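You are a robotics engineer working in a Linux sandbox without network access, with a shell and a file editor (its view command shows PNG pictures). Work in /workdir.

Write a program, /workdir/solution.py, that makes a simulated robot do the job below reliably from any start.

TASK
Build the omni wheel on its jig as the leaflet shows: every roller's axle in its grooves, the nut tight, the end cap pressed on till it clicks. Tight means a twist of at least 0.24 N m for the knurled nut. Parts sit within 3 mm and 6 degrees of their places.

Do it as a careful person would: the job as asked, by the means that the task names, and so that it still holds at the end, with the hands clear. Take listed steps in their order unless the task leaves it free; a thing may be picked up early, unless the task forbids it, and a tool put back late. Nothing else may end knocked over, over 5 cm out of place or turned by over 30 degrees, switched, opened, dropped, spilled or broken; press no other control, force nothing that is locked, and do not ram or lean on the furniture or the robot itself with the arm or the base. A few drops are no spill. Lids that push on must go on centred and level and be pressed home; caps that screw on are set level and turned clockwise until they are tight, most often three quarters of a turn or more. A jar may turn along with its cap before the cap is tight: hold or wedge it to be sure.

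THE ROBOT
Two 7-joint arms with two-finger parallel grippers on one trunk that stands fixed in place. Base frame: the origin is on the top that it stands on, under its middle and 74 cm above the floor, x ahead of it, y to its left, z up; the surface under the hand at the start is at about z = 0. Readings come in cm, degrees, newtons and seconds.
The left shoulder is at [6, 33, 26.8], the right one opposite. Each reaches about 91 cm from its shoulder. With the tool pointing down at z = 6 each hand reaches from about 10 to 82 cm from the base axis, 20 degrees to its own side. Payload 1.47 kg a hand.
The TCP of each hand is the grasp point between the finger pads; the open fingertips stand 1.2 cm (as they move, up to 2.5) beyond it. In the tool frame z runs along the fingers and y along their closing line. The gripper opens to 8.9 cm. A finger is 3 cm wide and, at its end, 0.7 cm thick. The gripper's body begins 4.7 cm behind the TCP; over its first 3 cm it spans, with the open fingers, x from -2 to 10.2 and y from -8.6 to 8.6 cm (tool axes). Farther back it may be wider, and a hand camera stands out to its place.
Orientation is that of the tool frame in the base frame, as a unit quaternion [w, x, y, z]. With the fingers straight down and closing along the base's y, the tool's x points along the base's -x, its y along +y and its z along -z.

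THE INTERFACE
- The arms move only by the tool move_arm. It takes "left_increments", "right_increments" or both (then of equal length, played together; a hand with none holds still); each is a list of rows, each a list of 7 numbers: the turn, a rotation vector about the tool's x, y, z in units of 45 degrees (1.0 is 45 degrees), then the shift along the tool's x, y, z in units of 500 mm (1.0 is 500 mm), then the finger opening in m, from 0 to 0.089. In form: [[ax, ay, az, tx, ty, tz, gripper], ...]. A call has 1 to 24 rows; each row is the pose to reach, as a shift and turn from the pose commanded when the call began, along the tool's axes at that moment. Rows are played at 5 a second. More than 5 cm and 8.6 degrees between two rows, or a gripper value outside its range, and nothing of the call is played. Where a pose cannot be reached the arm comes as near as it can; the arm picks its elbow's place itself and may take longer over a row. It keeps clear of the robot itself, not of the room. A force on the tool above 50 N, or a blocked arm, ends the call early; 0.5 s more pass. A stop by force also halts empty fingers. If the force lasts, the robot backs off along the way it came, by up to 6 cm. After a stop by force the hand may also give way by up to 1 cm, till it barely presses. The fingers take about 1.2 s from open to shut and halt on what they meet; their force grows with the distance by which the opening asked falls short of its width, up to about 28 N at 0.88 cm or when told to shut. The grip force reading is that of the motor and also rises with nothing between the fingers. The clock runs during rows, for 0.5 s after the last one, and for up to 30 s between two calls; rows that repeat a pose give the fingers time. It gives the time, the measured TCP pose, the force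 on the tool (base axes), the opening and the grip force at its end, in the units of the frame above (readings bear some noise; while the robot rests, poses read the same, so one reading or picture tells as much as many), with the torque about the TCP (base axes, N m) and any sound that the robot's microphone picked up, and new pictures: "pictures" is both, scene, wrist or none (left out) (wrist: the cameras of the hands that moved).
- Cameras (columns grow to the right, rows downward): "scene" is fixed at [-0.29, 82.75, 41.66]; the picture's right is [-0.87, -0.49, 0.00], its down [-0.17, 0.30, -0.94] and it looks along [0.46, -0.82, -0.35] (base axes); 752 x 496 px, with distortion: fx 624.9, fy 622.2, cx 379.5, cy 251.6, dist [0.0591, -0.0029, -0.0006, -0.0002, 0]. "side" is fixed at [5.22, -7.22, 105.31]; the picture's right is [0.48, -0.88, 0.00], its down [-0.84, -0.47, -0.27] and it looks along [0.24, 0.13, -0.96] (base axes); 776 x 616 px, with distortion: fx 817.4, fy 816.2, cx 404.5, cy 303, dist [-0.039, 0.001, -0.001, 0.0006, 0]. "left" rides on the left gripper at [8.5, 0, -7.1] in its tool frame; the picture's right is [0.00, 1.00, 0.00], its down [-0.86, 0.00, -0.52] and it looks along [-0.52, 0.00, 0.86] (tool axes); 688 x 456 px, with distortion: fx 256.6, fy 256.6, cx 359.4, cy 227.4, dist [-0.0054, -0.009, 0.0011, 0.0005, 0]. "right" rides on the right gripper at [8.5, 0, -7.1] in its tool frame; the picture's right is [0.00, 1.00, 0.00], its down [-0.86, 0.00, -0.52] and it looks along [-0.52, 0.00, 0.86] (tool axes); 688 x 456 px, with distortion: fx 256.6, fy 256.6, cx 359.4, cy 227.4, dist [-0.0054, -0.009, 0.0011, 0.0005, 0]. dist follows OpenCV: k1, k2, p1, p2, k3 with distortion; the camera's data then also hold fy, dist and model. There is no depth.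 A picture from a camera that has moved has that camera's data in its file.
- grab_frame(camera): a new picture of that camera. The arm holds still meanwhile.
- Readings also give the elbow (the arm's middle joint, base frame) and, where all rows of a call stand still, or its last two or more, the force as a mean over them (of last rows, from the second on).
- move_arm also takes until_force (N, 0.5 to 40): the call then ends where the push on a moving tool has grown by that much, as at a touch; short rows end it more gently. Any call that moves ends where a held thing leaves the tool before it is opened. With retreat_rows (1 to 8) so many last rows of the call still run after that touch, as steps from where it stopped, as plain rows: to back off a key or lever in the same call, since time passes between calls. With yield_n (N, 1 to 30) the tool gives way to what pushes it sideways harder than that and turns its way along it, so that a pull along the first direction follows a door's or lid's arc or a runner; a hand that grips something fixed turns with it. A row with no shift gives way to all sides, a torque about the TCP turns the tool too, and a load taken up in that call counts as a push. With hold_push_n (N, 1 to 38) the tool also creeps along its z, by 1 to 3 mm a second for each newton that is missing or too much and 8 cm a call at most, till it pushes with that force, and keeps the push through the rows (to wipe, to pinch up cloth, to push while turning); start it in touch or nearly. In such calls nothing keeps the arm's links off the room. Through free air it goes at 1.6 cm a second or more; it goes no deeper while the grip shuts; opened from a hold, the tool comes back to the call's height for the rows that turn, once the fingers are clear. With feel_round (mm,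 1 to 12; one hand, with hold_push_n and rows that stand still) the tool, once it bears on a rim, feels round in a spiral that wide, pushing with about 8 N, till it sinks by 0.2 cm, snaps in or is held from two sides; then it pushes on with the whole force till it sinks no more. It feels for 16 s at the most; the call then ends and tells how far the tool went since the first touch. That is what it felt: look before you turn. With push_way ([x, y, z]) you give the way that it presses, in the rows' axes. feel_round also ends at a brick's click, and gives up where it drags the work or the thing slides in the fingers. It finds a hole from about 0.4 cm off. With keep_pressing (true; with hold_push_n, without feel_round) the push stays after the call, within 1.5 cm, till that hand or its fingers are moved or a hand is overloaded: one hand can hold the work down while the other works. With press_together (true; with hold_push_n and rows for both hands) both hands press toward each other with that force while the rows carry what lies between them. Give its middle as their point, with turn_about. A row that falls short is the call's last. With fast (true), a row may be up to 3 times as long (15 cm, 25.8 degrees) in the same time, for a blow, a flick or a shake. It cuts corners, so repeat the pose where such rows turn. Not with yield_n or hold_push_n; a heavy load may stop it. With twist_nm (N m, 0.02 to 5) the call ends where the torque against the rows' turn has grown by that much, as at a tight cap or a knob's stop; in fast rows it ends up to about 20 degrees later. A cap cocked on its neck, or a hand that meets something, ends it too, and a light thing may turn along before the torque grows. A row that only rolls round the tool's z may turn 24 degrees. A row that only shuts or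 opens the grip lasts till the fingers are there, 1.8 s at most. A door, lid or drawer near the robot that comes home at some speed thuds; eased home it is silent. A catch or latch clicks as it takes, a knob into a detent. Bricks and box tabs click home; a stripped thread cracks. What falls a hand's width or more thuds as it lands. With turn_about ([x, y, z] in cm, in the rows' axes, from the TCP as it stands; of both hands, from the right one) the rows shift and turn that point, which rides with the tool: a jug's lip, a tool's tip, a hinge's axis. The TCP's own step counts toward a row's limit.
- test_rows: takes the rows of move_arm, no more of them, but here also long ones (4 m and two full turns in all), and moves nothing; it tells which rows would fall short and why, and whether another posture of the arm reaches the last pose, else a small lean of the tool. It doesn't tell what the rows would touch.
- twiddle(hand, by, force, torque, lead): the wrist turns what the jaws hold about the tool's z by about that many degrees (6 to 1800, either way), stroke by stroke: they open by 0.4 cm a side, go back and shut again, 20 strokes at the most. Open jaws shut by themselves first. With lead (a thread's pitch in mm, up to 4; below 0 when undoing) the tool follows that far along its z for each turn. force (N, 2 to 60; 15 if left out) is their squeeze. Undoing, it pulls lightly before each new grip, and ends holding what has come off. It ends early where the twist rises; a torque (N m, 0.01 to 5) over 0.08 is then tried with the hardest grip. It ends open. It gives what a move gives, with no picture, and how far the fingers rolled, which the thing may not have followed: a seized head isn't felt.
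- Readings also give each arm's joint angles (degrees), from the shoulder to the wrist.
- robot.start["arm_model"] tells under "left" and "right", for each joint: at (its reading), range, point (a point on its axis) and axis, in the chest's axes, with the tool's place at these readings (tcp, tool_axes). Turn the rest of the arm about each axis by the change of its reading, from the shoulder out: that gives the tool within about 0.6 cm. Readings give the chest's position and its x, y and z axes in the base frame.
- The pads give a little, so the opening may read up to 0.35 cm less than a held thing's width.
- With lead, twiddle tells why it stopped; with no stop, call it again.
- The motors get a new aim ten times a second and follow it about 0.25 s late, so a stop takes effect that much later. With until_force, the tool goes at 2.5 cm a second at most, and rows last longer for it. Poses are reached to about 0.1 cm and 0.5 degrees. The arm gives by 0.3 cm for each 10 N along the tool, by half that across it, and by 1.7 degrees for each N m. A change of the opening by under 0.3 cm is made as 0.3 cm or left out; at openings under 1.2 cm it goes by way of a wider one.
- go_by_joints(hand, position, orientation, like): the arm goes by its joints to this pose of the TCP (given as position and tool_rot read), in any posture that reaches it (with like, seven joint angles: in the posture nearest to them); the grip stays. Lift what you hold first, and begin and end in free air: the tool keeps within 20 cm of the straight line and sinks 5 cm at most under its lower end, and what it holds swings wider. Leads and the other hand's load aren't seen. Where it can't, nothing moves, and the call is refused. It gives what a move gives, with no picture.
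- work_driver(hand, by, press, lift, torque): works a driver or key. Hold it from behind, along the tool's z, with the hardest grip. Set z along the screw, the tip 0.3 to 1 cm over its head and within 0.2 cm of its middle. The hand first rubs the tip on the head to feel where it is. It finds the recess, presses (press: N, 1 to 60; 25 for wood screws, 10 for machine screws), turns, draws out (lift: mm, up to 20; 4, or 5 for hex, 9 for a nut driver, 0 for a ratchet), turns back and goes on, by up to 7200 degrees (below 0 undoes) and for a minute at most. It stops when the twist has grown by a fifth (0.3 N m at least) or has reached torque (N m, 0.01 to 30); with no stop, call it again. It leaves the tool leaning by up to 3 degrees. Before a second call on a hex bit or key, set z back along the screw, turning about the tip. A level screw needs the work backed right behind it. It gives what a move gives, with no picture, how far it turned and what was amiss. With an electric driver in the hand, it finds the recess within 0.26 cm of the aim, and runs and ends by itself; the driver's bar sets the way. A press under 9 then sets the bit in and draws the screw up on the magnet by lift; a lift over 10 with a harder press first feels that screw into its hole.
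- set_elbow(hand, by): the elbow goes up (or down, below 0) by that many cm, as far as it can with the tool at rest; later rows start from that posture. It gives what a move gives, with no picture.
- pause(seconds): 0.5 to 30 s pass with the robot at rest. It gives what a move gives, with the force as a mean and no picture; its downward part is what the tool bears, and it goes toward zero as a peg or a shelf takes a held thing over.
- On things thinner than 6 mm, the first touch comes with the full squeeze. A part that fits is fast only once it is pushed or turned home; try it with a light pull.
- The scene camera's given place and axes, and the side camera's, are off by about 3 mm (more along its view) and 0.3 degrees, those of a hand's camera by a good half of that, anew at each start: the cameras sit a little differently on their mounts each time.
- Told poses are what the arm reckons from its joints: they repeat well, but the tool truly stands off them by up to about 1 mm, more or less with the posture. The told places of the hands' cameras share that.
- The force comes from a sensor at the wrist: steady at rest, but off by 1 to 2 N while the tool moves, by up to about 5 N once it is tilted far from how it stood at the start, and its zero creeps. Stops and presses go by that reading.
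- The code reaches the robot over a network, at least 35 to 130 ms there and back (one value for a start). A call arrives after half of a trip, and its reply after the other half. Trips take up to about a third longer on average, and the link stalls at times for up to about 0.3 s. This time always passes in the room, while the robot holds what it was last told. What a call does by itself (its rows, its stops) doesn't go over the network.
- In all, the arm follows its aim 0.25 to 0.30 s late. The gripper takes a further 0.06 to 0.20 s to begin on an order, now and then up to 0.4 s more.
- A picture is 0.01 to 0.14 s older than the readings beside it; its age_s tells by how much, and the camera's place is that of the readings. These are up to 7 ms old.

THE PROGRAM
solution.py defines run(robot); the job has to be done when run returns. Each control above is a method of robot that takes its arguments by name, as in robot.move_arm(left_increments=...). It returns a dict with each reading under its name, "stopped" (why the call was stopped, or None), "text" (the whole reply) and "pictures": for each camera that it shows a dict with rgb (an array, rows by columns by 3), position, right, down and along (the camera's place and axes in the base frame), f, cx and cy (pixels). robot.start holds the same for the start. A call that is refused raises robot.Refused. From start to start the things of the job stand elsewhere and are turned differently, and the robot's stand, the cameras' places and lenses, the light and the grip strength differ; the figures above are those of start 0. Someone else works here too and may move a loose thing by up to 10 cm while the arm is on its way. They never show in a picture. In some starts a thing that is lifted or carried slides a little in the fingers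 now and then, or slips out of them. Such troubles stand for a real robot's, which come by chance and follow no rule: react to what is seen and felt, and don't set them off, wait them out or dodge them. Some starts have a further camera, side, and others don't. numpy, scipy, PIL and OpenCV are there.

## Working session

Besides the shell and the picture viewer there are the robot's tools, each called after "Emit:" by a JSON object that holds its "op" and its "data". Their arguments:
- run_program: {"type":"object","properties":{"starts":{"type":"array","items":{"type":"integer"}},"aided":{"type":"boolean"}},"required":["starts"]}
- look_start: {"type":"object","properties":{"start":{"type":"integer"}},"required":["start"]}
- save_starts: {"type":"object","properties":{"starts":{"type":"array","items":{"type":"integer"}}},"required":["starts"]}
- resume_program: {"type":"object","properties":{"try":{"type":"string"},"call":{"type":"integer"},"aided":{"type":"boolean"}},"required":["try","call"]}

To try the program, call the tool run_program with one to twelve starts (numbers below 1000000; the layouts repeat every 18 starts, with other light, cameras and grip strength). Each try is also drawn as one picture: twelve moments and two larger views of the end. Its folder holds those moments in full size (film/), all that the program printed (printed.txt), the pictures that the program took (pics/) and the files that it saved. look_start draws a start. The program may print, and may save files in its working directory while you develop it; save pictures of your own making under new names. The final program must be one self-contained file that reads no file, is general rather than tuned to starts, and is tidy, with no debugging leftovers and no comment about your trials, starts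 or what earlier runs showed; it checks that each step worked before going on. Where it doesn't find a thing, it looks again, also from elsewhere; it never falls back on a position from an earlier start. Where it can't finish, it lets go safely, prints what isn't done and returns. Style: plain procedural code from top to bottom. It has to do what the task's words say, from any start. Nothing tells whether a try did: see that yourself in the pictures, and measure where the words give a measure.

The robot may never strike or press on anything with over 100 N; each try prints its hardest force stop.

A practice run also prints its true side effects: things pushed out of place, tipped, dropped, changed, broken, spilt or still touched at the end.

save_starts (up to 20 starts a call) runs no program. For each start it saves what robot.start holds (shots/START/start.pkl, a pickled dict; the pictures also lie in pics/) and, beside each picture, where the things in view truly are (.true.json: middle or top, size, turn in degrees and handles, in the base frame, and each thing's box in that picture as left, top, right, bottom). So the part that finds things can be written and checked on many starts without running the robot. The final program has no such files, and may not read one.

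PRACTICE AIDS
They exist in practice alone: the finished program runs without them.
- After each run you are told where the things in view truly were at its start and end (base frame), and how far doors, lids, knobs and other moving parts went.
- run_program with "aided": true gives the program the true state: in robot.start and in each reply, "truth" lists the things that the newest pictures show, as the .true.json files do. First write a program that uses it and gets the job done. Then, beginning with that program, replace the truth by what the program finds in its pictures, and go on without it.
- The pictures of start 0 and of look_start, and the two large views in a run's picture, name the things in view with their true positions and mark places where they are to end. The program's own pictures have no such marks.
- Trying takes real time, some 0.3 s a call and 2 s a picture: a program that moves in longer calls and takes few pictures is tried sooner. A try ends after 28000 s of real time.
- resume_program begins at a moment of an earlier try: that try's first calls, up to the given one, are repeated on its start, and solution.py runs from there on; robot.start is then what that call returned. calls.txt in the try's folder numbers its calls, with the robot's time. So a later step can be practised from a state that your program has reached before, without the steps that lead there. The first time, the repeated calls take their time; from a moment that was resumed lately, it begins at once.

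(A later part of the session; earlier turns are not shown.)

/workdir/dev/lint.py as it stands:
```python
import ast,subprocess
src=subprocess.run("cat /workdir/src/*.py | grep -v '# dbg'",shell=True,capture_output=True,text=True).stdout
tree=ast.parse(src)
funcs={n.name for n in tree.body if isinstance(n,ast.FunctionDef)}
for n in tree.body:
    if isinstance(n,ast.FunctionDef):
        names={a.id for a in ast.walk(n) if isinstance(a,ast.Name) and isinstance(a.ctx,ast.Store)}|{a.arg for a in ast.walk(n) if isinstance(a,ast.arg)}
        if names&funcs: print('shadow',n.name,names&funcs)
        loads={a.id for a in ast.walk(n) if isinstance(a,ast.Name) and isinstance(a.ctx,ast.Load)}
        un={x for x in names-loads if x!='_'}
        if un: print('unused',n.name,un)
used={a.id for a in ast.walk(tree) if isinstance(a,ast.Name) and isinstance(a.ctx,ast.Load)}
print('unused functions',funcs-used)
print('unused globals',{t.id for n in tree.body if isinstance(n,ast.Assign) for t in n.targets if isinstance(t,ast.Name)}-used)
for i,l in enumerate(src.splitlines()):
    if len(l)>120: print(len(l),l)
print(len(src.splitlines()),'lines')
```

```bash
cd /workdir && W=200 python3 dev/ev.py 038_start145 550 760 | grep -v "move_arm stopped=None$" | grep -v "aim " | cut -c1-170 | head -120; cat dev/lib.py; cat dev/hooks.py
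```

```text
== 038_start145
550 gripped F [0.1, 0.1, 0.4] M [0.0, 0.04, 0.01] w 3.39 27.1 [0.01 -0.01 0.02 -0.02 0.16 -0.08]
552 turn in seat left nut 0 cost 1 gap 1.54
553 NOTE FORCED DROP nut [30.84 4.44 19.99]
555 LOST nut (27.50 -2.74 20.05 y-74.2 t180.0)
562 detect nut (34.76 2.51 0.00 y3.4 t0.0) score 0.99 merit 0.36
562 detect nut (34.05 2.23 1.00 y2.1 t0.0) score 0.94 merit 0.22
562 detect nut (35.20 1.40 1.70 y146.3 t90.0) score 0.97 merit 0.12
562 detect nut (30.31 3.08 9.02 y-3.6 t5.1) score 1.08 merit 0.23
562 detect nut (31.88 -3.01 8.66 y-1.4 t3.2) score 1.08 merit 0.22
576 detect nut (50.12 -17.20 2.99 y-108.1 t96.2) score 0.83 merit 0.05
576 detect nut (49.80 -13.79 2.62 y119.9 t89.7) score 0.97 merit 0.02
576 detect nut (30.65 3.20 8.84 y2.1 t6.4) score 1.06 merit 0.27
576 detect nut (25.98 3.38 9.57 y165.8 t78.2) score 1.13 merit 0.17
576 detect nut (-2.45 -10.11 1.82 y-132.6 t94.4) score 0.73 merit 0.05
576 detect nut (-2.45 -14.14 0.00 y0.6 t0.0) score 0.78 merit 0.02
576 detect nut (-2.14 -15.46 1.78 y107.9 t86.2) score 0.76 merit 0.00
576 detect nut (-1.80 -10.60 0.00 y0.0 t0.0) score 0.66 merit 0.00
576 detect nut (-1.53 -13.39 1.78 y113.5 t89.6) score 0.78 merit -0.00
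576 detect nut (42.99 61.05 1.77 y9.2 t99.2) score 0.70 merit 0.22
576 detect nut (41.37 64.65 1.66 y33.1 t82.8) score 0.65 merit 0.13
576 detect nut (43.44 74.84 0.00 y-0.9 t0.0) score 0.44 merit 0.14
576 detect nut (43.42 61.06 0.00 y-4.4 t0.0) score 0.57 merit 0.11
576 detect nut (43.45 64.50 0.00 y-0.2 t0.0) score 0.45 merit 0.11
576 detect nut (41.51 67.29 1.33 y73.1 t80.9) score 0.64 merit -0.04
576 detect nut (-0.65 -58.30 0.00 y2.6 t0.0) score 0.50 merit 0.03
576 detect nut (29.21 -59.41 0.00 y1.0 t0.0) score 0.32 merit 0.03
576 detect nut (-0.28 -57.91 1.37 y-26.4 t90.0) score 0.77 merit -0.10
590 detect nut (55.92 -20.91 2.63 y171.6 t83.3) score 0.86 merit 0.12
590 detect nut (55.67 -22.83 2.52 y79.9 t85.0) score 1.24 merit 0.08
590 detect nut (50.15 -17.33 2.89 y-145.6 t100.6) score 1.09 merit 0.07
590 detect nut (56.01 -23.62 1.68 y163.4 t96.1) score 0.94 merit 0.08
590 detect nut (34.90 -2.49 1.00 y7.5 t0.0) score 0.72 merit 0.04
590 detect nut (35.59 -2.60 -0.00 y2.3 t0.0) score 0.71 merit 0.01
590 detect nut (35.82 3.20 0.00 y7.2 t0.0) score 0.69 merit 0.01
590 detect nut (32.65 -3.16 9.76 y-41.8 t94.2) score 1.04 merit 0.14
590 detect nut (35.92 60.86 1.64 y48.5 t71.5) score 0.67 merit 0.19
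590 detect nut (36.01 63.71 1.66 y-4.0 t64.5) score 0.64 merit 0.19
590 detect nut (37.91 73.39 0.00 y0.2 t0.0) score 0.40 merit 0.07
590 detect nut (37.76 66.45 0.00 y20.3 t0.0) score 0.43 merit 0.06
590 detect nut (35.84 61.06 -0.00 y2.9 t0.0) score 0.41 merit 0.06
590 detect nut (37.46 62.14 1.47 y-6.8 t100.9) score 0.63 merit -0.09
590 detect nut (56.72 -24.41 1.53 y-32.8 t88.4) score 1.26 merit 0.09
590 detect nut (56.93 -22.47 1.62 y166.0 t84.6) score 0.88 merit 0.13
590 detect nut (57.77 -24.34 0.00 y-1.0 t0.0) score 0.57 merit 0.15
590 detect nut (58.62 -24.77 1.69 y42.5 t92.1) score 0.62 merit 0.12
590 detect nut (56.92 -23.17 0.00 y-4.3 t0.0) score 0.30 merit 0.14
590 detect nut (17.29 -58.56 -0.00 y-1.1 t0.0) score 0.30 merit 0.03
590 detect nut (19.43 -58.56 -0.00 y-3.3 t0.0) score 0.26 merit 0.02
590 detect nut (13.08 -58.52 -0.00 y1.0 t0.0) score 0.25 merit 0.02
604 detect nut (46.02 -57.71 2.78 y-69.1 t80.2) score 0.81 merit 0.09
604 detect nut (46.00 -57.58 2.16 y39.5 t92.9) score 0.81 merit 0.02
604 detect nut (-1.28 -58.17 1.61 y99.5 t93.0) score 0.81 merit 0.00
604 detect nut (30.38 3.05 9.02 y-1.6 t13.5) score 1.07 merit 0.41
604 detect nut (25.57 -3.74 9.92 y-73.6 t91.6) score 1.16 merit 0.20
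604 detect nut (-7.14 1.71 1.71 y-95.3 t93.1) score 0.95 merit 0.28
604 detect nut (-8.77 1.19 0.00 y-1.6 t0.0) score 0.64 merit 0.16
604 detect nut (-7.96 9.61 2.24 y153.8 t84.4) score 0.85 merit 0.12
604 detect nut (-5.94 -0.05 -0.00 y-7.0 t0.0) score 0.60 merit 0.16
604 detect nut (46.97 66.27 1.61 y4.2 t78.9) score 0.62 merit 0.11
604 detect nut (48.53 62.86 0.00 y15.0 t0.0) score 0.33 merit 0.11
604 detect nut (47.84 68.13 0.00 y3.7 t0.0) score 0.31 merit 0.11
604 detect nut (47.44 60.95 -0.00 y0.9 t0.0) score 0.39 merit 0.06
604 detect nut (48.33 61.32 1.37 y42.3 t95.8) score 0.65 merit -0.09
604 detect nut (46.07 61.15 1.47 y101.6 t95.3) score 0.70 merit -0.10
604 detect nut (-2.09 -58.59 0.00 y9.8 t0.0) score 0.42 merit 0.05
604 detect nut (14.32 -58.96 -0.00 y-0.8 t0.0) score 0.36 merit 0.05
604 detect nut (4.83 -59.07 -0.00 y1.9 t0.0) score 0.40 merit 0.05
604 detect nut (-1.18 -59.50 1.80 y-49.0 t92.3) score 0.82 merit -0.00
609 REFUSED go_by_joints it found no way there; nothing moved
609 REFUSED go_by_joints it found no way there; nothing moved
609 REFUSED go_by_joints it found no way there; nothing moved
609 REFUSED go_by_joints it found no way there; nothing moved
609 go over: making room left 25 25
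610 REFUSED go_by_joints it found no way there; nothing moved
611 REFUSED go_by_joints it found no way there; nothing moved
612 REFUSED go_by_joints it found no way there; nothing moved
613 REFUSED go_by_joints it found no way there; nothing moved
614 REFUSED go_by_joints it found no way there; nothing moved
614 travel: detour left [35.9 -36.2 -9.9 140.8 13.6 110.1 -149.7]
615 REFUSED go_by_joints it found no way there; nothing moved
615 REFUSED go_by_joints it found no way there; nothing moved
615 REFUSED go_by_joints it found no way there; nothing moved
615 REFUSED go_by_joints it found no way there; nothing moved
615 go over: making room left 23 23
616 REFUSED go_by_joints it found no way there; nothing moved
617 REFUSED go_by_joints it found no way there; nothing moved
618 REFUSED go_by_joints it found no way there; nothing moved
619 REFUSED go_by_joints it found no way there; nothing moved
620 REFUSED go_by_joints it found no way there; nothing moved
620 travel: detour left [39.1 -48.4 -27. 133.9 -20.1 91.1 -159.9]
621 REFUSED go_by_joints it found no way there; nothing moved
621 REFUSED go_by_joints it found no way there; nothing moved
621 REFUSED go_by_joints it found no way there; nothing moved
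621 REFUSED go_by_joints it found no way there; nothing moved
621 go over: making room left 23 23
622 REFUSED go_by_joints it found no way there; nothing moved
623 REFUSED go_by_joints it found no way there; nothing moved
624 REFUSED go_by_joints it found no way there; nothing moved
625 REFUSED go_by_joints it found no way there; nothing moved
626 REFUSED go_by_joints it found no way there; nothing moved
631 REFUSED go_by_joints it found no way there; nothing moved
631 REFUSED go_by_joints it found no way there; nothing moved
633 detect nut (28.34 4.82 1.00 y-2.9 t0.0) score 0.92 merit 0.49
633 detect nut (27.48 -4.68 1.73 y-85.0 t92.0) score 1.00 merit 0.23
633 detect nut (27.84 -3.20 2.66 y140.7 t90.1) score 0.97 merit 0.22
633 detect nut (28.20 -3.60 1.00 y15.0 t0.0) score 0.89 merit 0.05
633 detect nut (26.80 3.60 2.70 y146.3 t90.0) score 0.98 merit -0.03
633 detect nut (24.53 4.84 9.91 y87.3 t94.3) score 1.11 merit 0.26
633 detect nut (24.55 3.47 10.09 y6.1 t9.1) score 1.16 merit 0.25
633 detect nut (24.70 4.10 11.58 y1.4 t10.8) score 1.12 merit 0.24
633 detect nut (24.62 4.11 11.84 y-1.2 t10.3) score 1.19 merit 0.22
633 detect nut (25.16 3.45 8.90 y8.8 t0.0) score 1.11 merit 0.23
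633 detect nut (24.75 4.76 9.76 y20.2 t86.6) score 1.15 merit 0.21
633 detect nut (23.87 4.81 11.49 y82.1 t93.5) score 1.16 merit 0.20
633 detect nut (35.58 66.29 0.00 y14.6 t0.0) score 0.28 merit 0.14
633 detect nut (35.56 66.82 2.16 y17.4 t95.6) score 0.30 merit 0.13
633 detect nut (33.92 65.24 1.57 y96.6 t93.0) score 0.45 merit 0.08
633 detect nut (8.66 60.65 -0.00 y-6.5 t0.0) score 0.26 merit 0.00
633 detect nut (8.89 57.00 1.52 y-111.0 t87.3) score 0.29 merit -0.03
import pickle,glob,sys,time,os
for f in sorted(glob.glob('/workdir/src/*.py')): exec(open(f).read())
np.set_printoptions(precision=2,suppress=True,linewidth=200)
NAMES={'drive hub':'hub','clamp washer':'washer','knurled nut':'nut','end cap':'cap','roller holder':'tray','washer rest':'rest'}
def truth_thing(t):
    k=NAMES.get(t['name'],t['name']);c=np.array(t['centre'],float)
    if k=='roller': return {'kind':k,'pose':pose(c,t['yaw']+90),'tilt':t.get('tilt')}
    c[2]=1.0 if k=='washer' else 0
    return {'kind':k,'pose':pose(c,t['yaw'])}
def load_survey(f):
    d=pickle.load(open(f,'rb'))
    NOW.update(reply=d['start'],left={'opening':8.9,'offset':np.zeros(3)},right={'opening':8.9,'offset':np.zeros(3)});load_arms(d['start']);load_cameras(d['start'])
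    views=[];truth={}
    for v in d['views']:
        NOW['reply']=v['reply'];views.append(make_view(v['hand'],v['pic']))
        for t in v['truth']: truth[(t['name'],tuple(t['centre']))]=truth_thing(t)
    return views,list(truth.values())
SURVEYS=sorted(glob.glob('/workdir/runs/00[678]_*/survey.pkl'))
def show(view,gam=.7): return np.ascontiguousarray((255*(view['lens']['rgb'][...,::-1]/255.)**gam).astype(np.uint8))
def sheet(ims,cols,name='a'):
    ims=list(ims)
    while len(ims)%cols: ims.append(ims[0]*0)
    cv2.imwrite(f'/workdir/pics/{name}.png',np.vstack([np.hstack(ims[k:k+cols]) for k in range(0,len(ims),cols)]))

def log(*a): print(*a)
def describe(t):
    T = t["pose"]
    return "(%.2f %.2f %.2f y%.1f t%.1f)" % (*T[:3, 3], yaw_of(T), math.degrees(math.asin(np.clip(T[2, 0], -1, 1))) if t["kind"] == "roller" else math.degrees(math.acos(np.clip(T[2, 2], -1, 1))))
def versus(t): return ""
def draw(*a): pass
def checkpoint(*a): pass
def load_state(f):
    d=pickle.load(open(f if f.startswith('/') else '/workdir/runs/'+f,'rb')); s=d.get('state',d)
    NOW.update(s["NOW"]); ARM.update(s["ARM"]); MOUNT.update(s["MOUNT"]); ROOM.update(s["ROOM"]); THINGS[:] = s["THINGS"]; NOW['reply']=s['reply']
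    views=[]
    for v in d.get('views',[]):
        image = cv2.GaussianBlur(v['lens']["rgb"].astype(np.float32) / 255, (0, 0), 0.7)
        views.append({**v,'image':image,'gradients':gradients(image),'colours':colour_maps(v['hand'],image)})
    return views,d.get('things'),d.get('truth')
# ---- dev hooks
import pickle, time, os
np.set_printoptions(precision=2, suppress=True, linewidth=220)
_LOG = open("log.txt", "w")
_N = [0]
_JOINTS = open("joints.txt", "w")
_TRUTH = [[]]
_T0 = time.time()
_NAMES = {'drive hub': 'hub', 'clamp washer': 'washer', 'knurled nut': 'nut', 'end cap': 'cap', 'roller holder': 'tray', 'washer rest': 'rest'}
_MID = {'hub': 4.53, 'inner spider': .825, 'middle spider': 1.46, 'outer spider': .44, 'washer': .2, 'nut': .7, 'cap': .8, 'roller': 0}
def log(*a):
    print("[%d t%.0f r%.0f]" % (_N[0], NOW["reply"].get("clock", 0), time.time() - _T0), *a, file=_LOG, flush=True)
def describe(t):
    T = t["pose"]
    return "(%.2f %.2f %.2f y%.1f t%.1f)" % (*T[:3, 3], yaw_of(T), math.degrees(math.asin(np.clip(T[2, 0], -1, 1))) if t["kind"] == "roller" else math.degrees(math.acos(np.clip(T[2, 2], -1, 1))))
def versus(t):
    ts = [u for u in _TRUTH[0] if _NAMES.get(u["name"], u["name"]) == t["kind"]]
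    if not ts: return ""
    c = put(t["pose"], [0, 0, _MID[t["kind"]]])
    u = min(ts, key=lambda u: norm(c - u["centre"]))
    return "| true-est %s dyaw %.1f tilt %s" % (u["centre"] - c, (u["yaw"] - yaw_of(t["pose"]) + 45) % 90 - 45, u.get("tilt"))
def forces(h):
    return "F %s M %s w %.2f" % (NOW["reply"][h + "_force"], NOW["reply"][h + "_wrist_torque"], width(h))
def draw(name, things, views):
    ims = []
    for v in views:
        pts = [project(v, put(t["pose"], visible_edges(t, v, THINGS)[0])) for t in things]
        al = np.vstack(pts + [np.zeros((0, 2))])
        if not len(al): al = np.array([[0, 0], [688, 456.]])
        lo, hi = al.min(0), al.max(0); mid = (lo + hi) / 2; s = 600 / max(130, max(hi - lo) + 30)
        A = np.array([[s, 0, 300 - s * mid[0]], [0, s, 300 - s * mid[1]]])
        im = cv2.warpAffine((255 * (v["lens"]["rgb"][..., ::-1] / 255.) ** .65).astype(np.uint8), A, (600, 600), flags=cv2.INTER_CUBIC)
        for k, P in enumerate(pts):
            for p in P: cv2.circle(im, tuple(np.round((p * s + A[:, 2]) * 8).astype(int)), 7, (0, 255, 0) if k == 0 else (0, 255, 255), -1, 16, 3)
        cv2.putText(im, "%d %s" % (_N[0], name), (5, 20), 0, .6, (0, 0, 255), 2)
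        ims.append(im)
    for k, im in enumerate(ims): cv2.imwrite("d%03d_%s%d.jpg" % (_N[0], name, k), im)
    pickle.dump({"views": [{k: v[k] for k in ("hand", "tool", "opening", "lens")} for v in views], "things": things, "state": _state(), "truth": _TRUTH[0]}, open("d%03d_%s.pkl" % (_N[0], name), "wb"))
def _state():
    return {"NOW": {k: v for k, v in NOW.items() if k not in ("robot", "reply", "heard")}, "reply": {k: v for k, v in NOW["reply"].items() if k != "pictures"}, "ARM": ARM, "MOUNT": MOUNT, "ROOM": ROOM, "THINGS": THINGS, "N": _N[0]}
def checkpoint(name):
    log("checkpoint", name)
    pickle.dump(_state(), open("c%03d.pkl" % _N[0], "wb"))
def restore():
    if not RESUME: return False
    s = pickle.load(open(RESUME, "rb")); s = s.get("state", s)
    NOW.update(s["NOW"]); ARM.update(s["ARM"]); MOUNT.update(s["MOUNT"]); ROOM.update(s["ROOM"]); THINGS[:] = s["THINGS"]; _N[0] = s["N"]
    NOW["reply"] = s["reply"]
    for h in HANDS: NOW[h].setdefault("aim", tool(h))
    for t, step in zip(built()[1:], ORDER): t.setdefault("step", step)
    return True
def _extra(r):
    return " | ".join(l for l in r["text"].splitlines() if not l.startswith(("clock", "left_", "right_", "chest", "left joints", "right joints", "head pan")))
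_call = call
def call(name, **a):
    try:
        r = _call(name, **a)
    except NOW["robot"].Refused as e:
        _N[0] += REFUSED_COUNTS
        log("      REFUSED", name, str(e)[:200])
        raise
    _N[0] += 1
    ex = _extra(r)
    if "leaflet" in ROOM:
        h = a.get("hand") or ("left" if "left_increments" in a else "right")
        gap = arm_clearance(h, joints(h)[None])[0]
        off = abs(joints(h) - a["like"]).max() if "like" in a else 0
        print(_N[0], name, h, *joints(h), "gap %.1f off %.0f" % (gap, off), "LEANT" * ("leant" in ex), file=_JOINTS, flush=True)
        if gap < 0.3 or off > 25 or "leant" in ex:
            log("      NOTE posture", name, h, joints(h), "gap %.1f" % gap, "asked", np.round(a.get("like", [])))
    if ex or r["stopped"]:
        log("      %s stopped=%s | %s" % (name, r["stopped"], ex[:500]))
    return r
REFUSED_COUNTS = 0
def look(hand):
    r = NOW["robot"].grab_frame(camera=hand)
    _N[0] += 1
    _TRUTH[0] = r.get("truth", [])
    return make_view(hand, r["pictures"][hand])
_survey, _load_cameras = survey, load_cameras
def survey(): restore() or _survey()
def load_cameras(start): RESUME or _load_cameras(start)
```

```bash
cd /workdir && cp -r src /tmp/src_bak6 && cat dev/final.sh && dev/final.sh && python3 dev/lint.py; wc -l solution.py; grep -n "dbg\|log(\|draw(\|checkpoint\|pickle\|open(" solution.py | head
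```

```text
#!/bin/bash
cd /workdir
cat src/*.py | grep -v '# dbg' > solution.py
python3 -m py_compile solution.py && wc -l solution.py
1665 solution.py
unused functions {'run'}
unused globals set()
1665 lines
1665 solution.py
544:    level = np.log(image + 0.03)
```

Emit:
{"op": "run_program", "data": {"starts": [200,201,202,203,204,205,206,207,208,209,210,211]}}

```text
start 200: the program ran to its end; ended at 1223 s after 578 calls; force stops 0; side effects: none; picture: runs/039_start200/film.png
truly, at the start (base frame, cm): drive hub middle [12.4, 20.0, 4.5], turned -24.0 degrees; inner spider middle [16.0, -11.0, 0.8], turned -34.0 degrees; middle spider middle [40.5, -9.5, 1.5], turned -90.0 degrees; outer spider middle [24.8, -33.1, 0.5], turned -27.0 degrees; clamp washer middle [42.6, 22.9, 1.2], turned -81.0 degrees; roller middle [33.7, 2.5, 2.2], turned 106.0 degrees; roller middle [42.8, 10.9, 1.4], turned -169.0 degrees; roller middle [15.7, 12.5, 1.4], turned 72.0 degrees; roller middle [22.0, 21.7, 2.0], turned -87.0 degrees; roller middle [38.1, 14.1, 1.4], turned 58.0 degrees; roller middle [34.8, 30.3, 2.0], turned -98.0 degrees; roller middle [25.4, 9.8, 2.2], turned 147.0 degrees; roller middle [33.6, 21.2, 2.0], turned -98.0 degrees; knurled nut middle [43.0, 35.2, 0.7], turned -97.0 degrees; end cap middle [39.7, 2.6, 0.8], turned -81.0 degrees; leaflet middle [58.4, 5.5, 13.3], turned -90.0 degrees
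truly, at the end (base frame, cm): drive hub middle [29.0, 5.5, 7.3], turned 91.0 degrees; inner spider middle [29.0, 5.5, 4.2], turned 0.0 degrees; middle spider middle [29.0, 5.5, 6.5], turned -90.0 degrees; outer spider middle [29.0, 5.5, 8.4], turned -1.0 degrees; clamp washer middle [29.0, 5.5, 9.1], turned 8.0 degrees; roller middle [24.1, 5.6, 4.9], turned 180.0 degrees; roller middle [29.0, 0.6, 4.9], turned 90.0 degrees; roller middle [33.9, 5.4, 4.9], turned 0.0 degrees; roller middle [25.6, 9.0, 7.8], turned -45.0 degrees; roller middle [29.1, 10.3, 4.9], turned 90.0 degrees; roller middle [32.4, 2.0, 7.8], turned -45.0 degrees; roller middle [25.6, 2.1, 7.8], turned 45.0 degrees; roller middle [32.5, 8.9, 7.8], turned -136.0 degrees; knurled nut middle [29.0, 5.5, 10.0], turned -162.0 degrees; end cap middle [29.0, 5.5, 11.8], turned -82.0 degrees; roller holder middle [34.5, 28.0, 1.1], turned -98.0 degrees
The wheel is built.

start 201: the program ran to its end; ended at 1092 s after 544 calls; force stops 0; side effects: none; picture: runs/039_start201/film.png
truly, at the start (base frame, cm): drive hub middle [42.2, 12.0, 4.5], turned 8.0 degrees; inner spider middle [19.2, -14.8, 0.8], turned -87.0 degrees; middle spider middle [38.1, -7.5, 1.5], turned -75.0 degrees; outer spider middle [37.4, -28.8, 0.5], turned -21.0 degrees; clamp washer middle [44.6, 19.2, 1.2], turned -93.0 degrees; roller middle [24.5, 32.9, 2.0], turned -90.0 degrees; roller middle [15.3, 13.8, 1.4], turned -3.0 degrees; roller middle [24.5, 23.7, 2.0], turned -90.0 degrees; roller middle [21.2, -5.4, 1.4], turned 57.0 degrees; roller middle [34.3, 12.1, 1.8], turned 177.0 degrees; roller middle [35.6, 31.2, 2.0], turned -95.0 degrees; roller middle [14.9, -3.9, 1.4],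 turned 62.0 degrees; roller middle [24.6, 13.5, 1.4], turned -78.0 degrees; knurled nut middle [44.4, 25.5, 0.7], turned -89.0 degrees; end cap middle [9.1, 15.2, 0.8], turned 89.0 degrees; leaflet middle [58.4, 5.5, 13.3], turned -90.0 degrees
truly, at the end (base frame, cm): drive hub middle [29.0, 5.5, 7.3], turned 1.0 degrees; inner spider middle [29.0, 5.5, 4.2], turned -90.0 degrees; middle spider middle [29.0, 5.5, 6.5], turned -90.0 degrees; outer spider middle [29.0, 5.5, 8.4], turned 90.0 degrees; clamp washer middle [29.1, 5.5, 9.1], turned -83.0 degrees; roller middle [32.5, 2.2, 7.8], turned -45.0 degrees; roller middle [24.1, 5.4, 4.9], turned 0.0 degrees; roller middle [32.5, 9.0, 7.8], turned -135.0 degrees; roller middle [33.8, 5.5, 4.9], turned -180.0 degrees; roller middle [28.9, 10.3, 4.9], turned -90.0 degrees; roller middle [25.6, 2.1, 7.8], turned -135.0 degrees; roller middle [29.0, 0.6, 4.9], turned 90.0 degrees; roller middle [25.6, 9.0, 7.8], turned -45.0 degrees; knurled nut middle [29.0, 5.5, 10.0], turned -158.0 degrees; end cap middle [29.0, 5.5, 11.8], turned 90.0 degrees; roller holder middle [35.4, 28.9, 1.1], turned -95.0 degrees
The wheel is built.

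start 202: the program ran to its end; ended at 1103 s after 562 calls; force stops 0; side effects: none; picture: runs/039_start202/film.png
truly, at the start (base frame, cm): drive hub middle [42.4, 18.7, 4.5], turned -87.0 degrees; inner spider middle [26.3, -11.7, 0.8], turned -93.0 degrees; middle spider middle [40.5, -9.5, 1.5], turned -90.0 degrees; outer spider middle [18.9, -31.0, 0.5], turned 81.0 degrees; clamp washer middle [41.7, 26.4, 1.2], turned -85.0 degrees; roller middle [37.1, 9.5, 1.4], turned -125.0 degrees; roller middle [9.0, 16.2, 1.4], turned -54.0 degrees; roller middle [16.5, 1.4, 1.4], turned -77.0 degrees; roller middle [33.6, -5.2, 1.4], turned 99.0 degrees; roller middle [34.1, 32.0, 2.0], turned -88.0 degrees; roller middle [34.2, 27.4, 2.0], turned -88.0 degrees; roller middle [34.4, 22.8, 2.0], turned -88.0 degrees; roller middle [27.9, 10.4, 2.2], turned 67.0 degrees; knurled nut middle [41.2, 38.0, 0.7], turned -88.0 degrees; end cap middle [16.9, 6.5, 0.8], turned 51.0 degrees; leaflet middle [58.1, 5.0, 13.3], turned -90.0 degrees
truly, at the end (base frame, cm): drive hub middle [29.0, 5.5, 7.3], turned -91.0 degrees; inner spider middle [29.0, 5.5, 4.2], turned -91.0 degrees; middle spider middle [29.0, 5.5, 6.5], turned -91.0 degrees; outer spider middle [29.0, 5.5, 8.4], turned -1.0 degrees; clamp washer middle [29.0, 5.5, 9.1], turned 155.0 degrees; roller middle [33.9, 5.4, 4.9], turned -1.0 degrees; roller middle [25.6, 2.1, 7.8], turned -136.0 degrees; roller middle [29.2, 10.4, 4.9], turned -91.0 degrees; roller middle [24.2, 5.6, 4.9], turned -1.0 degrees; roller middle [32.4, 2.0, 7.8], turned -46.0 degrees; roller middle [25.7, 9.0, 7.8], turned 134.0 degrees; roller middle [32.5, 8.9, 7.8], turned -136.0 degrees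; roller middle [28.9, 0.7, 4.9], turned 89.0 degrees; knurled nut middle [29.0, 5.5, 10.0], turned 163.0 degrees; end cap middle [29.0, 5.5, 11.8], turned 50.0 degrees; roller holder middle [34.3, 25.0, 1.1], turned -88.0 degrees
The wheel is built.

start 203: the program ran to its end; ended at 1153 s after 550 calls; force stops 0; side effects: none; picture: runs/039_start203/film.png
truly, at the start (base frame, cm): drive hub middle [16.4, 4.0, 4.5], turned -76.0 degrees; inner spider middle [20.1, -14.0, 0.8], turned 168.0 degrees; middle spider middle [39.1, -13.6, 1.5], turned -93.0 degrees; outer spider middle [34.1, -35.3, 0.5], turned -95.0 degrees; clamp washer middle [43.7, 21.6, 1.2], turned -121.0 degrees; roller middle [26.2, 35.9, 2.0], turned -100.0 degrees; roller middle [25.4, 31.4, 2.0], turned -100.0 degrees; roller middle [39.5, 10.7, 1.4], turned 15.0 degrees; roller middle [16.3, 12.1, 1.4], turned -127.0 degrees; roller middle [34.5, 32.9, 2.0], turned -90.0 degrees; roller middle [12.0, 22.8, 1.4], turned 169.0 degrees; roller middle [29.3, -2.4, 1.4], turned 150.0 degrees; roller middle [40.8, -0.7, 1.4], turned 95.0 degrees; knurled nut middle [48.2, 33.1, 0.7], turned -54.0 degrees; end cap middle [19.8, -1.7, 0.8], turned -17.0 degrees; washer rest middle [43.7, 21.6, 0.9], turned -121.0 degrees
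truly, at the end (base frame, cm): drive hub middle [29.0, 5.5, 7.3], turned -90.0 degrees; inner spider middle [29.0, 5.5, 4.2], turned 180.0 degrees; middle spider middle [29.0, 5.5, 6.5], turned -91.0 degrees; outer spider middle [29.0, 5.5, 8.4], turned -2.0 degrees; clamp washer middle [29.1, 5.5, 9.1], turned 99.0 degrees; roller middle [32.3, 1.9, 7.8], turned -46.0 degrees; roller middle [33.9, 5.4, 4.9], turned 179.0 degrees; roller middle [29.0, 0.6, 4.9], turned 89.0 degrees; roller middle [24.2, 5.6, 4.9], turned -1.0 degrees; roller middle [25.7, 9.0, 7.8], turned 134.0 degrees; roller middle [32.6, 8.8, 7.8], turned -136.0 degrees; roller middle [25.5, 2.1, 7.8], turned 44.0 degrees; roller middle [29.1, 10.3, 4.9], turned -90.0 degrees; knurled nut middle [29.0, 5.5, 10.0], turned -136.0 degrees; end cap middle [29.0, 5.5, 11.8], turned -19.0 degrees; roller holder middle [34.5, 26.0, 1.1], turned -90.0 degrees
The wheel is built.

start 204: the program ran to its end; ended at 1224 s after 585 calls; force stops 0; side effects: none; picture: runs/039_start204/film.png
truly, at the start (base frame, cm): drive hub middle [41.3, -7.1, 4.5], turned 114.0 degrees; inner spider middle [10.4, -18.4, 0.8], turned -94.0 degrees; middle spider middle [36.2, -20.0, 1.5], turned -110.0 degrees; outer spider middle [32.7, -45.6, 0.5], turned -10.0 degrees; clamp washer middle [44.8, 13.5, 1.2], turned -78.0 degrees; roller middle [12.0, -4.5, 1.4], turned 140.0 degrees; roller middle [24.5, 18.3, 2.0], turned -90.0 degrees; roller middle [36.8, 1.4, 1.4], turned -15.0 degrees; roller middle [25.5, -9.0, 2.2], turned 95.0 degrees; roller middle [33.2, 23.7, 2.0], turned -87.0 degrees; roller middle [14.4, 17.8, 1.4], turned -78.0 degrees; roller middle [33.6, 14.5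, 2.0], turned -87.0 degrees; roller middle [14.5, 3.0, 1.4], turned -66.0 degrees; knurled nut middle [42.4, -0.3, 0.7], turned -176.0 degrees; end cap middle [30.7, 2.8, 0.8], turned -69.0 degrees; washer rest middle [44.8, 13.5, 0.9], turned -78.0 degrees
truly, at the end (base frame, cm): drive hub middle [29.0, -4.5, 7.3], turned 92.0 degrees; inner spider middle [29.0, -4.6, 4.2], turned 1.0 degrees; middle spider middle [29.0, -4.5, 6.5], turned -89.0 degrees; outer spider middle [29.0, -4.5, 8.4], turned 0.0 degrees; clamp washer middle [29.0, -4.6, 9.1], turned 48.0 degrees; roller middle [32.4, -1.1, 7.8], turned -134.0 degrees; roller middle [25.5, -1.1, 7.8], turned -43.0 degrees; roller middle [24.1, -4.7, 4.9], turned 1.0 degrees; roller middle [33.8, -4.4, 4.9], turned -179.0 degrees; roller middle [32.5, -7.9, 7.8], turned -44.0 degrees; roller middle [25.6, -8.0, 7.8], turned -134.0 degrees; roller middle [28.9, 0.3, 4.9], turned -89.0 degrees; roller middle [29.1, -9.4, 4.9], turned -89.0 degrees; knurled nut middle [29.0, -4.5, 10.0], turned 150.0 degrees; end cap middle [29.0, -4.5, 11.8], turned -68.0 degrees; roller holder middle [33.5, 16.8, 1.1], turned -88.0 degrees
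The wheel is built.

start 205: the program ran to its end; ended at 1183 s after 579 calls; force stops 0; side effects: none; picture: runs/039_start205/film.png
truly, at the start (base frame, cm): drive hub middle [39.7, 2.9, 4.5], turned 81.0 degrees; inner spider middle [18.3, -5.5, 0.8], turned -17.0 degrees; middle spider middle [40.0, -11.9, 1.5], turned -88.0 degrees; outer spider middle [47.0, -28.8, 0.5], turned -63.0 degrees; clamp washer middle [42.8, 26.4, 1.2], turned -101.0 degrees; roller middle [6.8, 15.8, 1.4], turned 111.0 degrees; roller middle [24.9, 29.8, 2.0], turned -91.0 degrees; roller middle [24.8, 25.2, 2.0], turned -91.0 degrees; roller middle [25.1, 12.8, 1.4], turned -91.0 degrees; roller middle [41.1, 13.1, 1.4], turned 82.0 degrees; roller middle [32.5, 12.8, 1.4], turned -101.0 degrees; roller middle [22.3, 10.6, 1.7], turned -93.0 degrees; roller middle [15.0, 6.0, 1.4], turned -158.0 degrees; knurled nut middle [42.2, 34.9, 0.7], turned -63.0 degrees; end cap middle [44.7, -2.6, 0.8], turned -95.0 degrees; leaflet middle [58.4, 5.5, 13.3], turned -90.0 degrees
truly, at the end (base frame, cm): drive hub middle [29.0, 5.5, 7.3], turned 90.0 degrees; inner spider middle [29.0, 5.5, 4.2], turned -1.0 degrees; middle spider middle [29.0, 5.5, 6.5], turned -91.0 degrees; outer spider middle [29.0, 5.5, 8.4], turned -91.0 degrees; clamp washer middle [29.1, 5.5, 9.1], turned -79.0 degrees; roller middle [25.6, 2.1, 7.8], turned 44.0 degrees; roller middle [32.4, 2.1, 7.8], turned -46.0 degrees; roller middle [32.6, 8.9, 7.8], turned -136.0 degrees; roller middle [29.0, 0.7, 4.9], turned -91.0 degrees; roller middle [33.9, 5.4, 4.9], turned 179.0 degrees; roller middle [24.2, 5.5, 4.9], turned -1.0 degrees; roller middle [25.7, 9.0, 7.8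], turned -46.0 degrees; roller middle [29.2, 10.3, 4.9], turned -91.0 degrees; knurled nut middle [29.0, 5.5, 10.0], turned -134.0 degrees; end cap middle [29.0, 5.5, 11.8], turned -96.0 degrees; roller holder middle [34.5, 26.0, 1.1], turned -90.0 degrees
The wheel is built.

start 206: the program ran to its end; ended at 1108 s after 566 calls; force stops 0; side effects: none; picture: runs/039_start206/film.png
truly, at the start (base frame, cm): drive hub middle [38.4, -0.5, 4.5], turned -89.0 degrees; inner spider middle [19.5, -25.0, 0.8], turned -45.0 degrees; middle spider middle [35.3, -24.2, 1.5], turned -88.0 degrees; outer spider middle [20.0, -44.1, 0.5], turned 20.0 degrees; clamp washer middle [38.7, 9.0, 1.2], turned -81.0 degrees; roller middle [21.9, 0.0, 1.4], turned 102.0 degrees; roller middle [8.2, 9.5, 1.4], turned -26.0 degrees; roller middle [9.4, -5.4, 1.4], turned 152.0 degrees; roller middle [7.0, -10.7, 1.4], turned -113.0 degrees; roller middle [30.6, 17.6, 2.0], turned -89.0 degrees; roller middle [38.2, -14.4, 1.4], turned 102.0 degrees; roller middle [30.1, 2.9, 1.9], turned -9.0 degrees; roller middle [10.4, -0.5, 1.4], turned -36.0 degrees; knurled nut middle [33.6, -6.9, 0.7], turned 21.0 degrees; end cap middle [39.9, -9.3, 0.8], turned -138.0 degrees; leaflet middle [53.0, -15.3, 13.3], turned -90.0 degrees
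truly, at the end (base frame, cm): drive hub middle [24.0, -9.5, 7.3], turned -92.0 degrees; inner spider middle [24.0, -9.5, 4.2], turned -2.0 degrees; middle spider middle [24.0, -9.5, 6.5], turned -91.0 degrees; outer spider middle [24.0, -9.5, 8.4], turned -1.0 degrees; clamp washer middle [24.0, -9.5, 9.1], turned -51.0 degrees; roller middle [20.4, -12.8, 7.8], turned -136.0 degrees; roller middle [23.9, -14.4, 4.9], turned -92.0 degrees; roller middle [27.5, -6.2, 7.8], turned 44.0 degrees; roller middle [19.1, -9.4, 4.9], turned 179.0 degrees; roller middle [28.8, -9.6, 4.9], turned 178.0 degrees; roller middle [24.1, -4.7, 4.9], turned 88.0 degrees; roller middle [27.4, -13.0, 7.8], turned -46.0 degrees; roller middle [20.7, -6.0, 7.8], turned -46.0 degrees; knurled nut middle [24.0, -9.5, 10.0], turned 4.0 degrees; end cap middle [24.0, -9.5, 11.8], turned -106.0 degrees; leaflet middle [53.1, -15.3, 13.3], turned -91.0 degrees
The wheel is built.

start 207: the program ran to its end; ended at 1023 s after 527 calls; force stops 0; side effects: none; picture: runs/039_start207/film.png
truly, at the start (base frame, cm): drive hub middle [43.7, 15.2, 4.5], turned -98.0 degrees; inner spider middle [22.8, -11.8, 0.8], turned -49.0 degrees; middle spider middle [40.5, -9.5, 1.5], turned -90.0 degrees; outer spider middle [33.9, -30.4, 0.5], turned -135.0 degrees; clamp washer middle [42.8, 28.8, 1.2], turned -102.0 degrees; roller middle [34.2, 8.1, 2.2], turned -9.0 degrees; roller middle [23.0, 28.8, 2.0], turned -84.0 degrees; roller middle [9.4, 16.3, 1.4], turned -137.0 degrees; roller middle [24.1, 19.7, 2.0], turned -84.0 degrees; roller middle [35.4, 36.5, 2.0], turned -91.0 degrees; roller middle [35.3, 31.9, 2.0], turned -91.0 degrees; roller middle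 [21.4, 11.5, 1.4], turned -156.0 degrees; roller middle [35.8, 15.4, 1.4], turned 102.0 degrees; knurled nut middle [43.1, 6.0, 0.7], turned 16.0 degrees; end cap middle [21.7, 1.9, 0.8], turned -121.0 degrees; washer rest middle [42.8, 28.8, 0.9], turned -102.0 degrees
truly, at the end (base frame, cm): drive hub middle [29.0, 5.5, 7.3], turned -89.0 degrees; inner spider middle [29.0, 5.5, 4.2], turned 1.0 degrees; middle spider middle [29.0, 5.5, 6.5], turned -90.0 degrees; outer spider middle [29.0, 5.5, 8.4], turned 0.0 degrees; clamp washer middle [29.1, 5.6, 9.1], turned -64.0 degrees; roller middle [29.1, 0.6, 4.9], turned -89.0 degrees; roller middle [25.6, 9.0, 7.8], turned -45.0 degrees; roller middle [32.5, 8.9, 7.8], turned -135.0 degrees; roller middle [33.8, 5.5, 4.9], turned -179.0 degrees; roller middle [32.4, 2.1, 7.8], turned -45.0 degrees; roller middle [25.5, 2.1, 7.8], turned -135.0 degrees; roller middle [29.0, 10.3, 4.9], turned -89.0 degrees; roller middle [24.1, 5.4, 4.9], turned -179.0 degrees; knurled nut middle [29.0, 5.5, 10.0], turned -48.0 degrees; end cap middle [29.0, 5.5, 11.8], turned -121.0 degrees; roller holder middle [35.2, 29.6, 1.1], turned -91.0 degrees
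The wheel is built.

start 208: the program ran to its end; ended at 1124 s after 554 calls; force stops 0; side effects: none; picture: runs/039_start208/film.png
truly, at the start (base frame, cm): drive hub middle [9.1, 11.0, 4.5], turned 2.0 degrees; inner spider middle [16.3, -8.3, 0.8], turned -73.0 degrees; middle spider middle [38.3, -6.1, 1.5], turned -109.0 degrees; outer spider middle [28.7, -29.1, 0.5], turned -147.0 degrees; clamp washer middle [44.2, 27.1, 1.2], turned -90.0 degrees; roller middle [23.2, 30.2, 2.0], turned -89.0 degrees; roller middle [17.3, 3.5, 1.4], turned -78.0 degrees; roller middle [42.8, 9.6, 1.4], turned -102.0 degrees; roller middle [23.3, 16.4, 2.0], turned -89.0 degrees; roller middle [29.3, 10.0, 2.2], turned -105.0 degrees; roller middle [34.5, 28.1, 2.0], turned -86.0 degrees; roller middle [34.9, 23.5, 2.0], turned -86.0 degrees; roller middle [35.2, 18.9, 2.0], turned -86.0 degrees; knurled nut middle [14.1, 17.8, 0.7], turned 16.0 degrees; end cap middle [36.4, 11.8, 0.8], turned 70.0 degrees; leaflet middle [57.9, 5.1, 13.3], turned -91.0 degrees
truly, at the end (base frame, cm): drive hub middle [29.0, 5.5, 7.3], turned 1.0 degrees; inner spider middle [29.0, 5.5, 4.2], turned -91.0 degrees; middle spider middle [29.0, 5.5, 6.5], turned -92.0 degrees; outer spider middle [29.0, 5.5, 8.4], turned -92.0 degrees; clamp washer middle [28.9, 5.6, 9.1], turned 46.0 degrees; roller middle [32.6, 8.8, 7.8], turned -137.0 degrees; roller middle [33.8, 5.5, 4.9], turned 0.0 degrees; roller middle [28.9, 0.7, 4.9], turned -91.0 degrees; roller middle [29.1, 10.4, 4.9], turned -91.0 degrees; roller middle [24.1, 5.6, 4.9], turned 179.0 degrees; roller middle [32.3, 1.9, 7.8], turned -47.0 degrees; roller middle [25.4, 2.2, 7.8],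 turned -137.0 degrees; roller middle [25.6, 9.0, 7.8], turned -47.0 degrees; knurled nut middle [29.0, 5.5, 10.0], turned -43.0 degrees; end cap middle [29.0, 5.5, 11.8], turned 68.0 degrees; roller holder middle [34.7, 25.8, 1.1], turned -86.0 degrees
The wheel is built.

start 209: the program ran to its end; ended at 1151 s after 557 calls; force stops 0; side effects: none; picture: runs/039_start209/film.png
truly, at the start (base frame, cm): drive hub middle [43.7, 15.7, 4.5], turned -79.0 degrees; inner spider middle [14.2, -3.7, 0.8], turned -156.0 degrees; middle spider middle [38.8, -10.1, 1.5], turned -77.0 degrees; outer spider middle [23.1, -26.2, 0.5], turned 169.0 degrees; clamp washer middle [43.6, 23.5, 1.2], turned -100.0 degrees; roller middle [18.5, 7.9, 1.4], turned 95.0 degrees; roller middle [24.5, 24.4, 1.9], turned 127.0 degrees; roller middle [21.7, 13.5, 1.4], turned -113.0 degrees; roller middle [43.0, 7.0, 1.4], turned -4.0 degrees; roller middle [34.1, 34.6, 2.0], turned -94.0 degrees; roller middle [33.1, 24.1, 1.9], turned -147.0 degrees; roller middle [26.7, -4.1, 1.4], turned 164.0 degrees; roller middle [5.5, 13.6, 1.4], turned 0.0 degrees; knurled nut middle [41.8, 33.8, 0.7], turned -116.0 degrees; end cap middle [32.6, 15.0, 0.8], turned -143.0 degrees; leaflet middle [58.4, 5.5, 13.3], turned -90.0 degrees
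truly, at the end (base frame, cm): drive hub middle [29.0, 5.5, 7.3], turned -89.0 degrees; inner spider middle [29.1, 5.5, 4.2], turned -90.0 degrees; middle spider middle [29.1, 5.5, 6.5], turned -90.0 degrees; outer spider middle [29.1, 5.5, 8.4], turned 90.0 degrees; clamp washer middle [28.9, 5.5, 9.1], turned 26.0 degrees; roller middle [24.2, 5.4, 4.9], turned 180.0 degrees; roller middle [25.7, 2.0, 7.8], turned 45.0 degrees; roller middle [29.0, 0.6, 4.9], turned -90.0 degrees; roller middle [33.9, 5.5, 4.9], turned 0.0 degrees; roller middle [25.6, 8.8, 7.8], turned -45.0 degrees; roller middle [32.5, 2.0, 7.8], turned -45.0 degrees; roller middle [29.1, 10.3, 4.9], turned -89.0 degrees; roller middle [32.5, 8.9, 7.8], turned -135.0 degrees; knurled nut middle [29.0, 5.5, 10.0], turned 179.0 degrees; end cap middle [29.0, 5.5, 11.8], turned -143.0 degrees; roller holder middle [33.6, 27.7, 1.1], turned -95.0 degrees
The wheel is built.

start 210: the program ran to its end; ended at 1297 s after 665 calls; force stops 0; side effects: none; picture: runs/039_start210/film.png
truly, at the start (base frame, cm): drive hub middle [40.7, 8.3, 4.5], turned -174.0 degrees; inner spider middle [20.0, -20.6, 0.8], turned -17.0 degrees; middle spider middle [40.3, -9.8, 1.5], turned -91.0 degrees; outer spider middle [44.0, -31.6, 0.5], turned 163.0 degrees; clamp washer middle [44.3, 28.6, 1.2], turned -77.0 degrees; roller middle [24.5, 32.9, 2.0], turned -90.0 degrees; roller middle [24.5, 28.3, 2.0], turned -90.0 degrees; roller middle [9.6, 2.7, 1.4], turned 101.0 degrees; roller middle [23.4, 16.2, 1.7], turned 177.0 degrees; roller middle [33.5, 33.6, 2.0], turned -94.0 degrees; roller middle [31.6, 13.2, 1.4], turned -44.0 degrees; roller middle [19.9, 7.9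, 1.4], turned 4.0 degrees; roller middle [26.3, -5.0, 1.4], turned 10.0 degrees; knurled nut middle [12.5, 10.6, 0.7], turned -125.0 degrees; end cap middle [40.1, 0.4, 0.8], turned 145.0 degrees; leaflet middle [58.4, 5.5, 13.3], turned -90.0 degrees
truly, at the end (base frame, cm): drive hub middle [29.0, 5.5, 7.3], turned -179.0 degrees; inner spider middle [29.1, 5.5, 4.2], turned 0.0 degrees; middle spider middle [29.0, 5.5, 6.5], turned -90.0 degrees; outer spider middle [29.0, 5.5, 8.4], turned -90.0 degrees; clamp washer middle [29.0, 5.6, 9.1], turned -133.0 degrees; roller middle [25.6, 8.9, 7.8], turned -45.0 degrees; roller middle [32.5, 8.9, 7.8], turned -134.0 degrees; roller middle [32.5, 2.1, 7.8], turned 135.0 degrees; roller middle [33.9, 5.5, 4.9], turned 0.0 degrees; roller middle [25.6, 2.0, 7.8], turned -135.0 degrees; roller middle [29.1, 0.7, 4.9], turned 90.0 degrees; roller middle [24.2, 5.5, 4.9], turned 0.0 degrees; roller middle [29.0, 10.3, 4.9], turned 90.0 degrees; knurled nut middle [29.0, 5.5, 10.0], turned -140.0 degrees; end cap middle [29.0, 5.5, 11.8], turned 145.0 degrees; roller holder middle [33.1, 26.7, 1.1], turned -94.0 degrees
The wheel is built.

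start 211: the program ran to its end; ended at 1133 s after 548 calls; force stops 0; side effects: none; picture: runs/039_start211/film.png
truly, at the start (base frame, cm): drive hub middle [36.6, -0.7, 4.5], turned -62.0 degrees; inner spider middle [5.9, -16.6, 0.8], turned 46.0 degrees; middle spider middle [34.2, -14.2, 1.5], turned -91.0 degrees; outer spider middle [43.4, -31.9, 0.5], turned -126.0 degrees; clamp washer middle [39.1, 17.1, 1.2], turned -74.0 degrees; roller middle [21.0, 26.7, 2.0], turned -88.0 degrees; roller middle [21.2, 22.1, 2.0], turned -88.0 degrees; roller middle [12.2, 7.2, 1.4], turned -101.0 degrees; roller middle [21.5, 12.9, 2.0], turned -88.0 degrees; roller middle [30.9, 28.7, 2.0], turned -93.0 degrees; roller middle [9.0, 18.9, 1.4], turned 137.0 degrees; roller middle [16.0, 2.1, 1.4], turned 91.0 degrees; roller middle [19.2, -12.1, 1.4], turned -87.0 degrees; knurled nut middle [40.2, 29.9, 0.7], turned -126.0 degrees; end cap middle [9.3, -2.9, 0.8], turned -63.0 degrees; leaflet middle [53.4, 0.5, 13.3], turned -90.0 degrees
truly, at the end (base frame, cm): drive hub middle [24.0, 0.5, 7.3], turned -90.0 degrees; inner spider middle [24.0, 0.5, 4.2], turned 90.0 degrees; middle spider middle [24.0, 0.5, 6.5], turned -90.0 degrees; outer spider middle [24.0, 0.5, 8.4], turned -1.0 degrees; clamp washer middle [24.0, 0.6, 9.1], turned 87.0 degrees; roller middle [20.6, 4.0, 7.8], turned -45.0 degrees; roller middle [27.5, 3.9, 7.8], turned -135.0 degrees; roller middle [24.1, -4.4, 4.9], turned -90.0 degrees; roller middle [23.9, 5.3, 4.9], turned -90.0 degrees; roller middle [20.6, -2.9, 7.8], turned -135.0 degrees; roller middle [27.4, -2.9, 7.8], turned 135.0 degrees; roller middle [28.8, 0.4, 4.9], turned -180.0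 degrees; roller middle [19.2, 0.4, 4.9], turned 0.0 degrees; knurled nut middle [24.0, 0.5, 10.0], turned 168.0 degrees; end cap middle [24.0, 0.5, 11.8], turned -73.0 degrees; roller holder middle [30.5, 21.8, 1.1], turned -93.0 degrees
The wheel is built.
```

```bash
cd /workdir && cp solution.py /tmp/solution_039.py && ls runs/039_start200 && head -c 1500 runs/039_start200/calls.txt; echo; for r in runs/039_*; do echo $r leant=$(grep -c -i leant $r/calls.txt) thud=$(grep -c -i thud $r/calls.txt) left=$(grep -c -i "left the tool" $r/calls.txt) snap=$(grep -c -i "snap\|click" $r/calls.txt) torque=$(grep -c -i "rose to the torque" $r/calls.txt); done
```

```text
calls.txt
film
film.png
pics
printed.txt
solution.py
1 6.8 s go_by_joints
2 9.6 s go_by_joints
3 9.7 s grab_frame
4 11.3 s go_by_joints
5 11.4 s grab_frame
6 14.2 s go_by_joints
7 14.4 s grab_frame
8 15.8 s go_by_joints
9 22.8 s go_by_joints
10 22.9 s grab_frame
11 24.4 s go_by_joints
12 24.5 s grab_frame
13 31.8 s go_by_joints
14 31.9 s grab_frame
15 39.9 s go_by_joints
16 42.4 s go_by_joints
17 44.5 s move_arm
18 44.6 s grab_frame
19 46.0 s move_arm
20 52.3 s go_by_joints
21 53.6 s move_arm
22 53.7 s grab_frame
23 55.1 s move_arm
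24 57.9 s go_by_joints
25 59.1 s move_arm
26 59.3 s grab_frame
27 60.7 s move_arm
28 63.5 s go_by_joints
29 64.8 s move_arm
30 64.9 s grab_frame
31 69.8 s move_arm
32 73.0 s go_by_joints
33 79.5 s go_by_joints
34 80.8 s move_arm
35 80.9 s grab_frame
36 82.2 s move_arm
37 88.6 s go_by_joints
38 89.9 s move_arm
39 90.0 s grab_frame
40 91.4 s move_arm
41 94.1 s go_by_joints
42 95.4 s move_arm
43 95.5 s grab_frame
44 96.9 s move_arm
45 99.7 s go_by_joints
46 101.2 s move_arm
47 101.3 s grab_frame
48 129.9 s move_arm
49 132.3 s go_by_joints
50 133.8 s move_arm
51 135.1 s move_arm
52 135.2 s grab_frame
53 136.6 s move_arm
54 136.7 s grab_frame
55 137.9 s move_arm
56 140.4 s move_arm
57 142.1 s move_arm
58 143.3 s move_arm
59 145.1 s move_arm
60 147.4 s go_by_joints
61 153.0 s move_arm
62 153.1 s grab_frame
63 156.0 s move_arm
64 158.8 s move_arm
65 161.1 s move_arm
66 162.6 s move_arm
67 163.7 s move_arm
68 165.6 s move_arm
69 167.1 s go_by_joints
70 168.6 s move_arm
71 169.9 s move_arm
72 170.0 s grab_fra
runs/039_start200 leant=0 thud=0 left=0 snap=0 torque=0
runs/039_start201 leant=0 thud=0 left=0 snap=0 torque=0
runs/039_start202 leant=0 thud=0 left=0 snap=0 torque=0
runs/039_start203 leant=0 thud=0 left=0 snap=0 torque=0
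runs/039_start204 leant=0 thud=0 left=0 snap=0 torque=0
runs/039_start205 leant=0 thud=0 left=0 snap=0 torque=0
runs/039_start206 leant=0 thud=0 left=0 snap=0 torque=0
runs/039_start207 leant=0 thud=0 left=0 snap=0 torque=0
runs/039_start208 leant=0 thud=0 left=0 snap=0 torque=0
runs/039_start209 leant=0 thud=0 left=0 snap=0 torque=0
runs/039_start210 leant=0 thud=0 left=0 snap=0 torque=0
runs/039_start211 leant=0 thud=0 left=0 snap=0 torque=0
```

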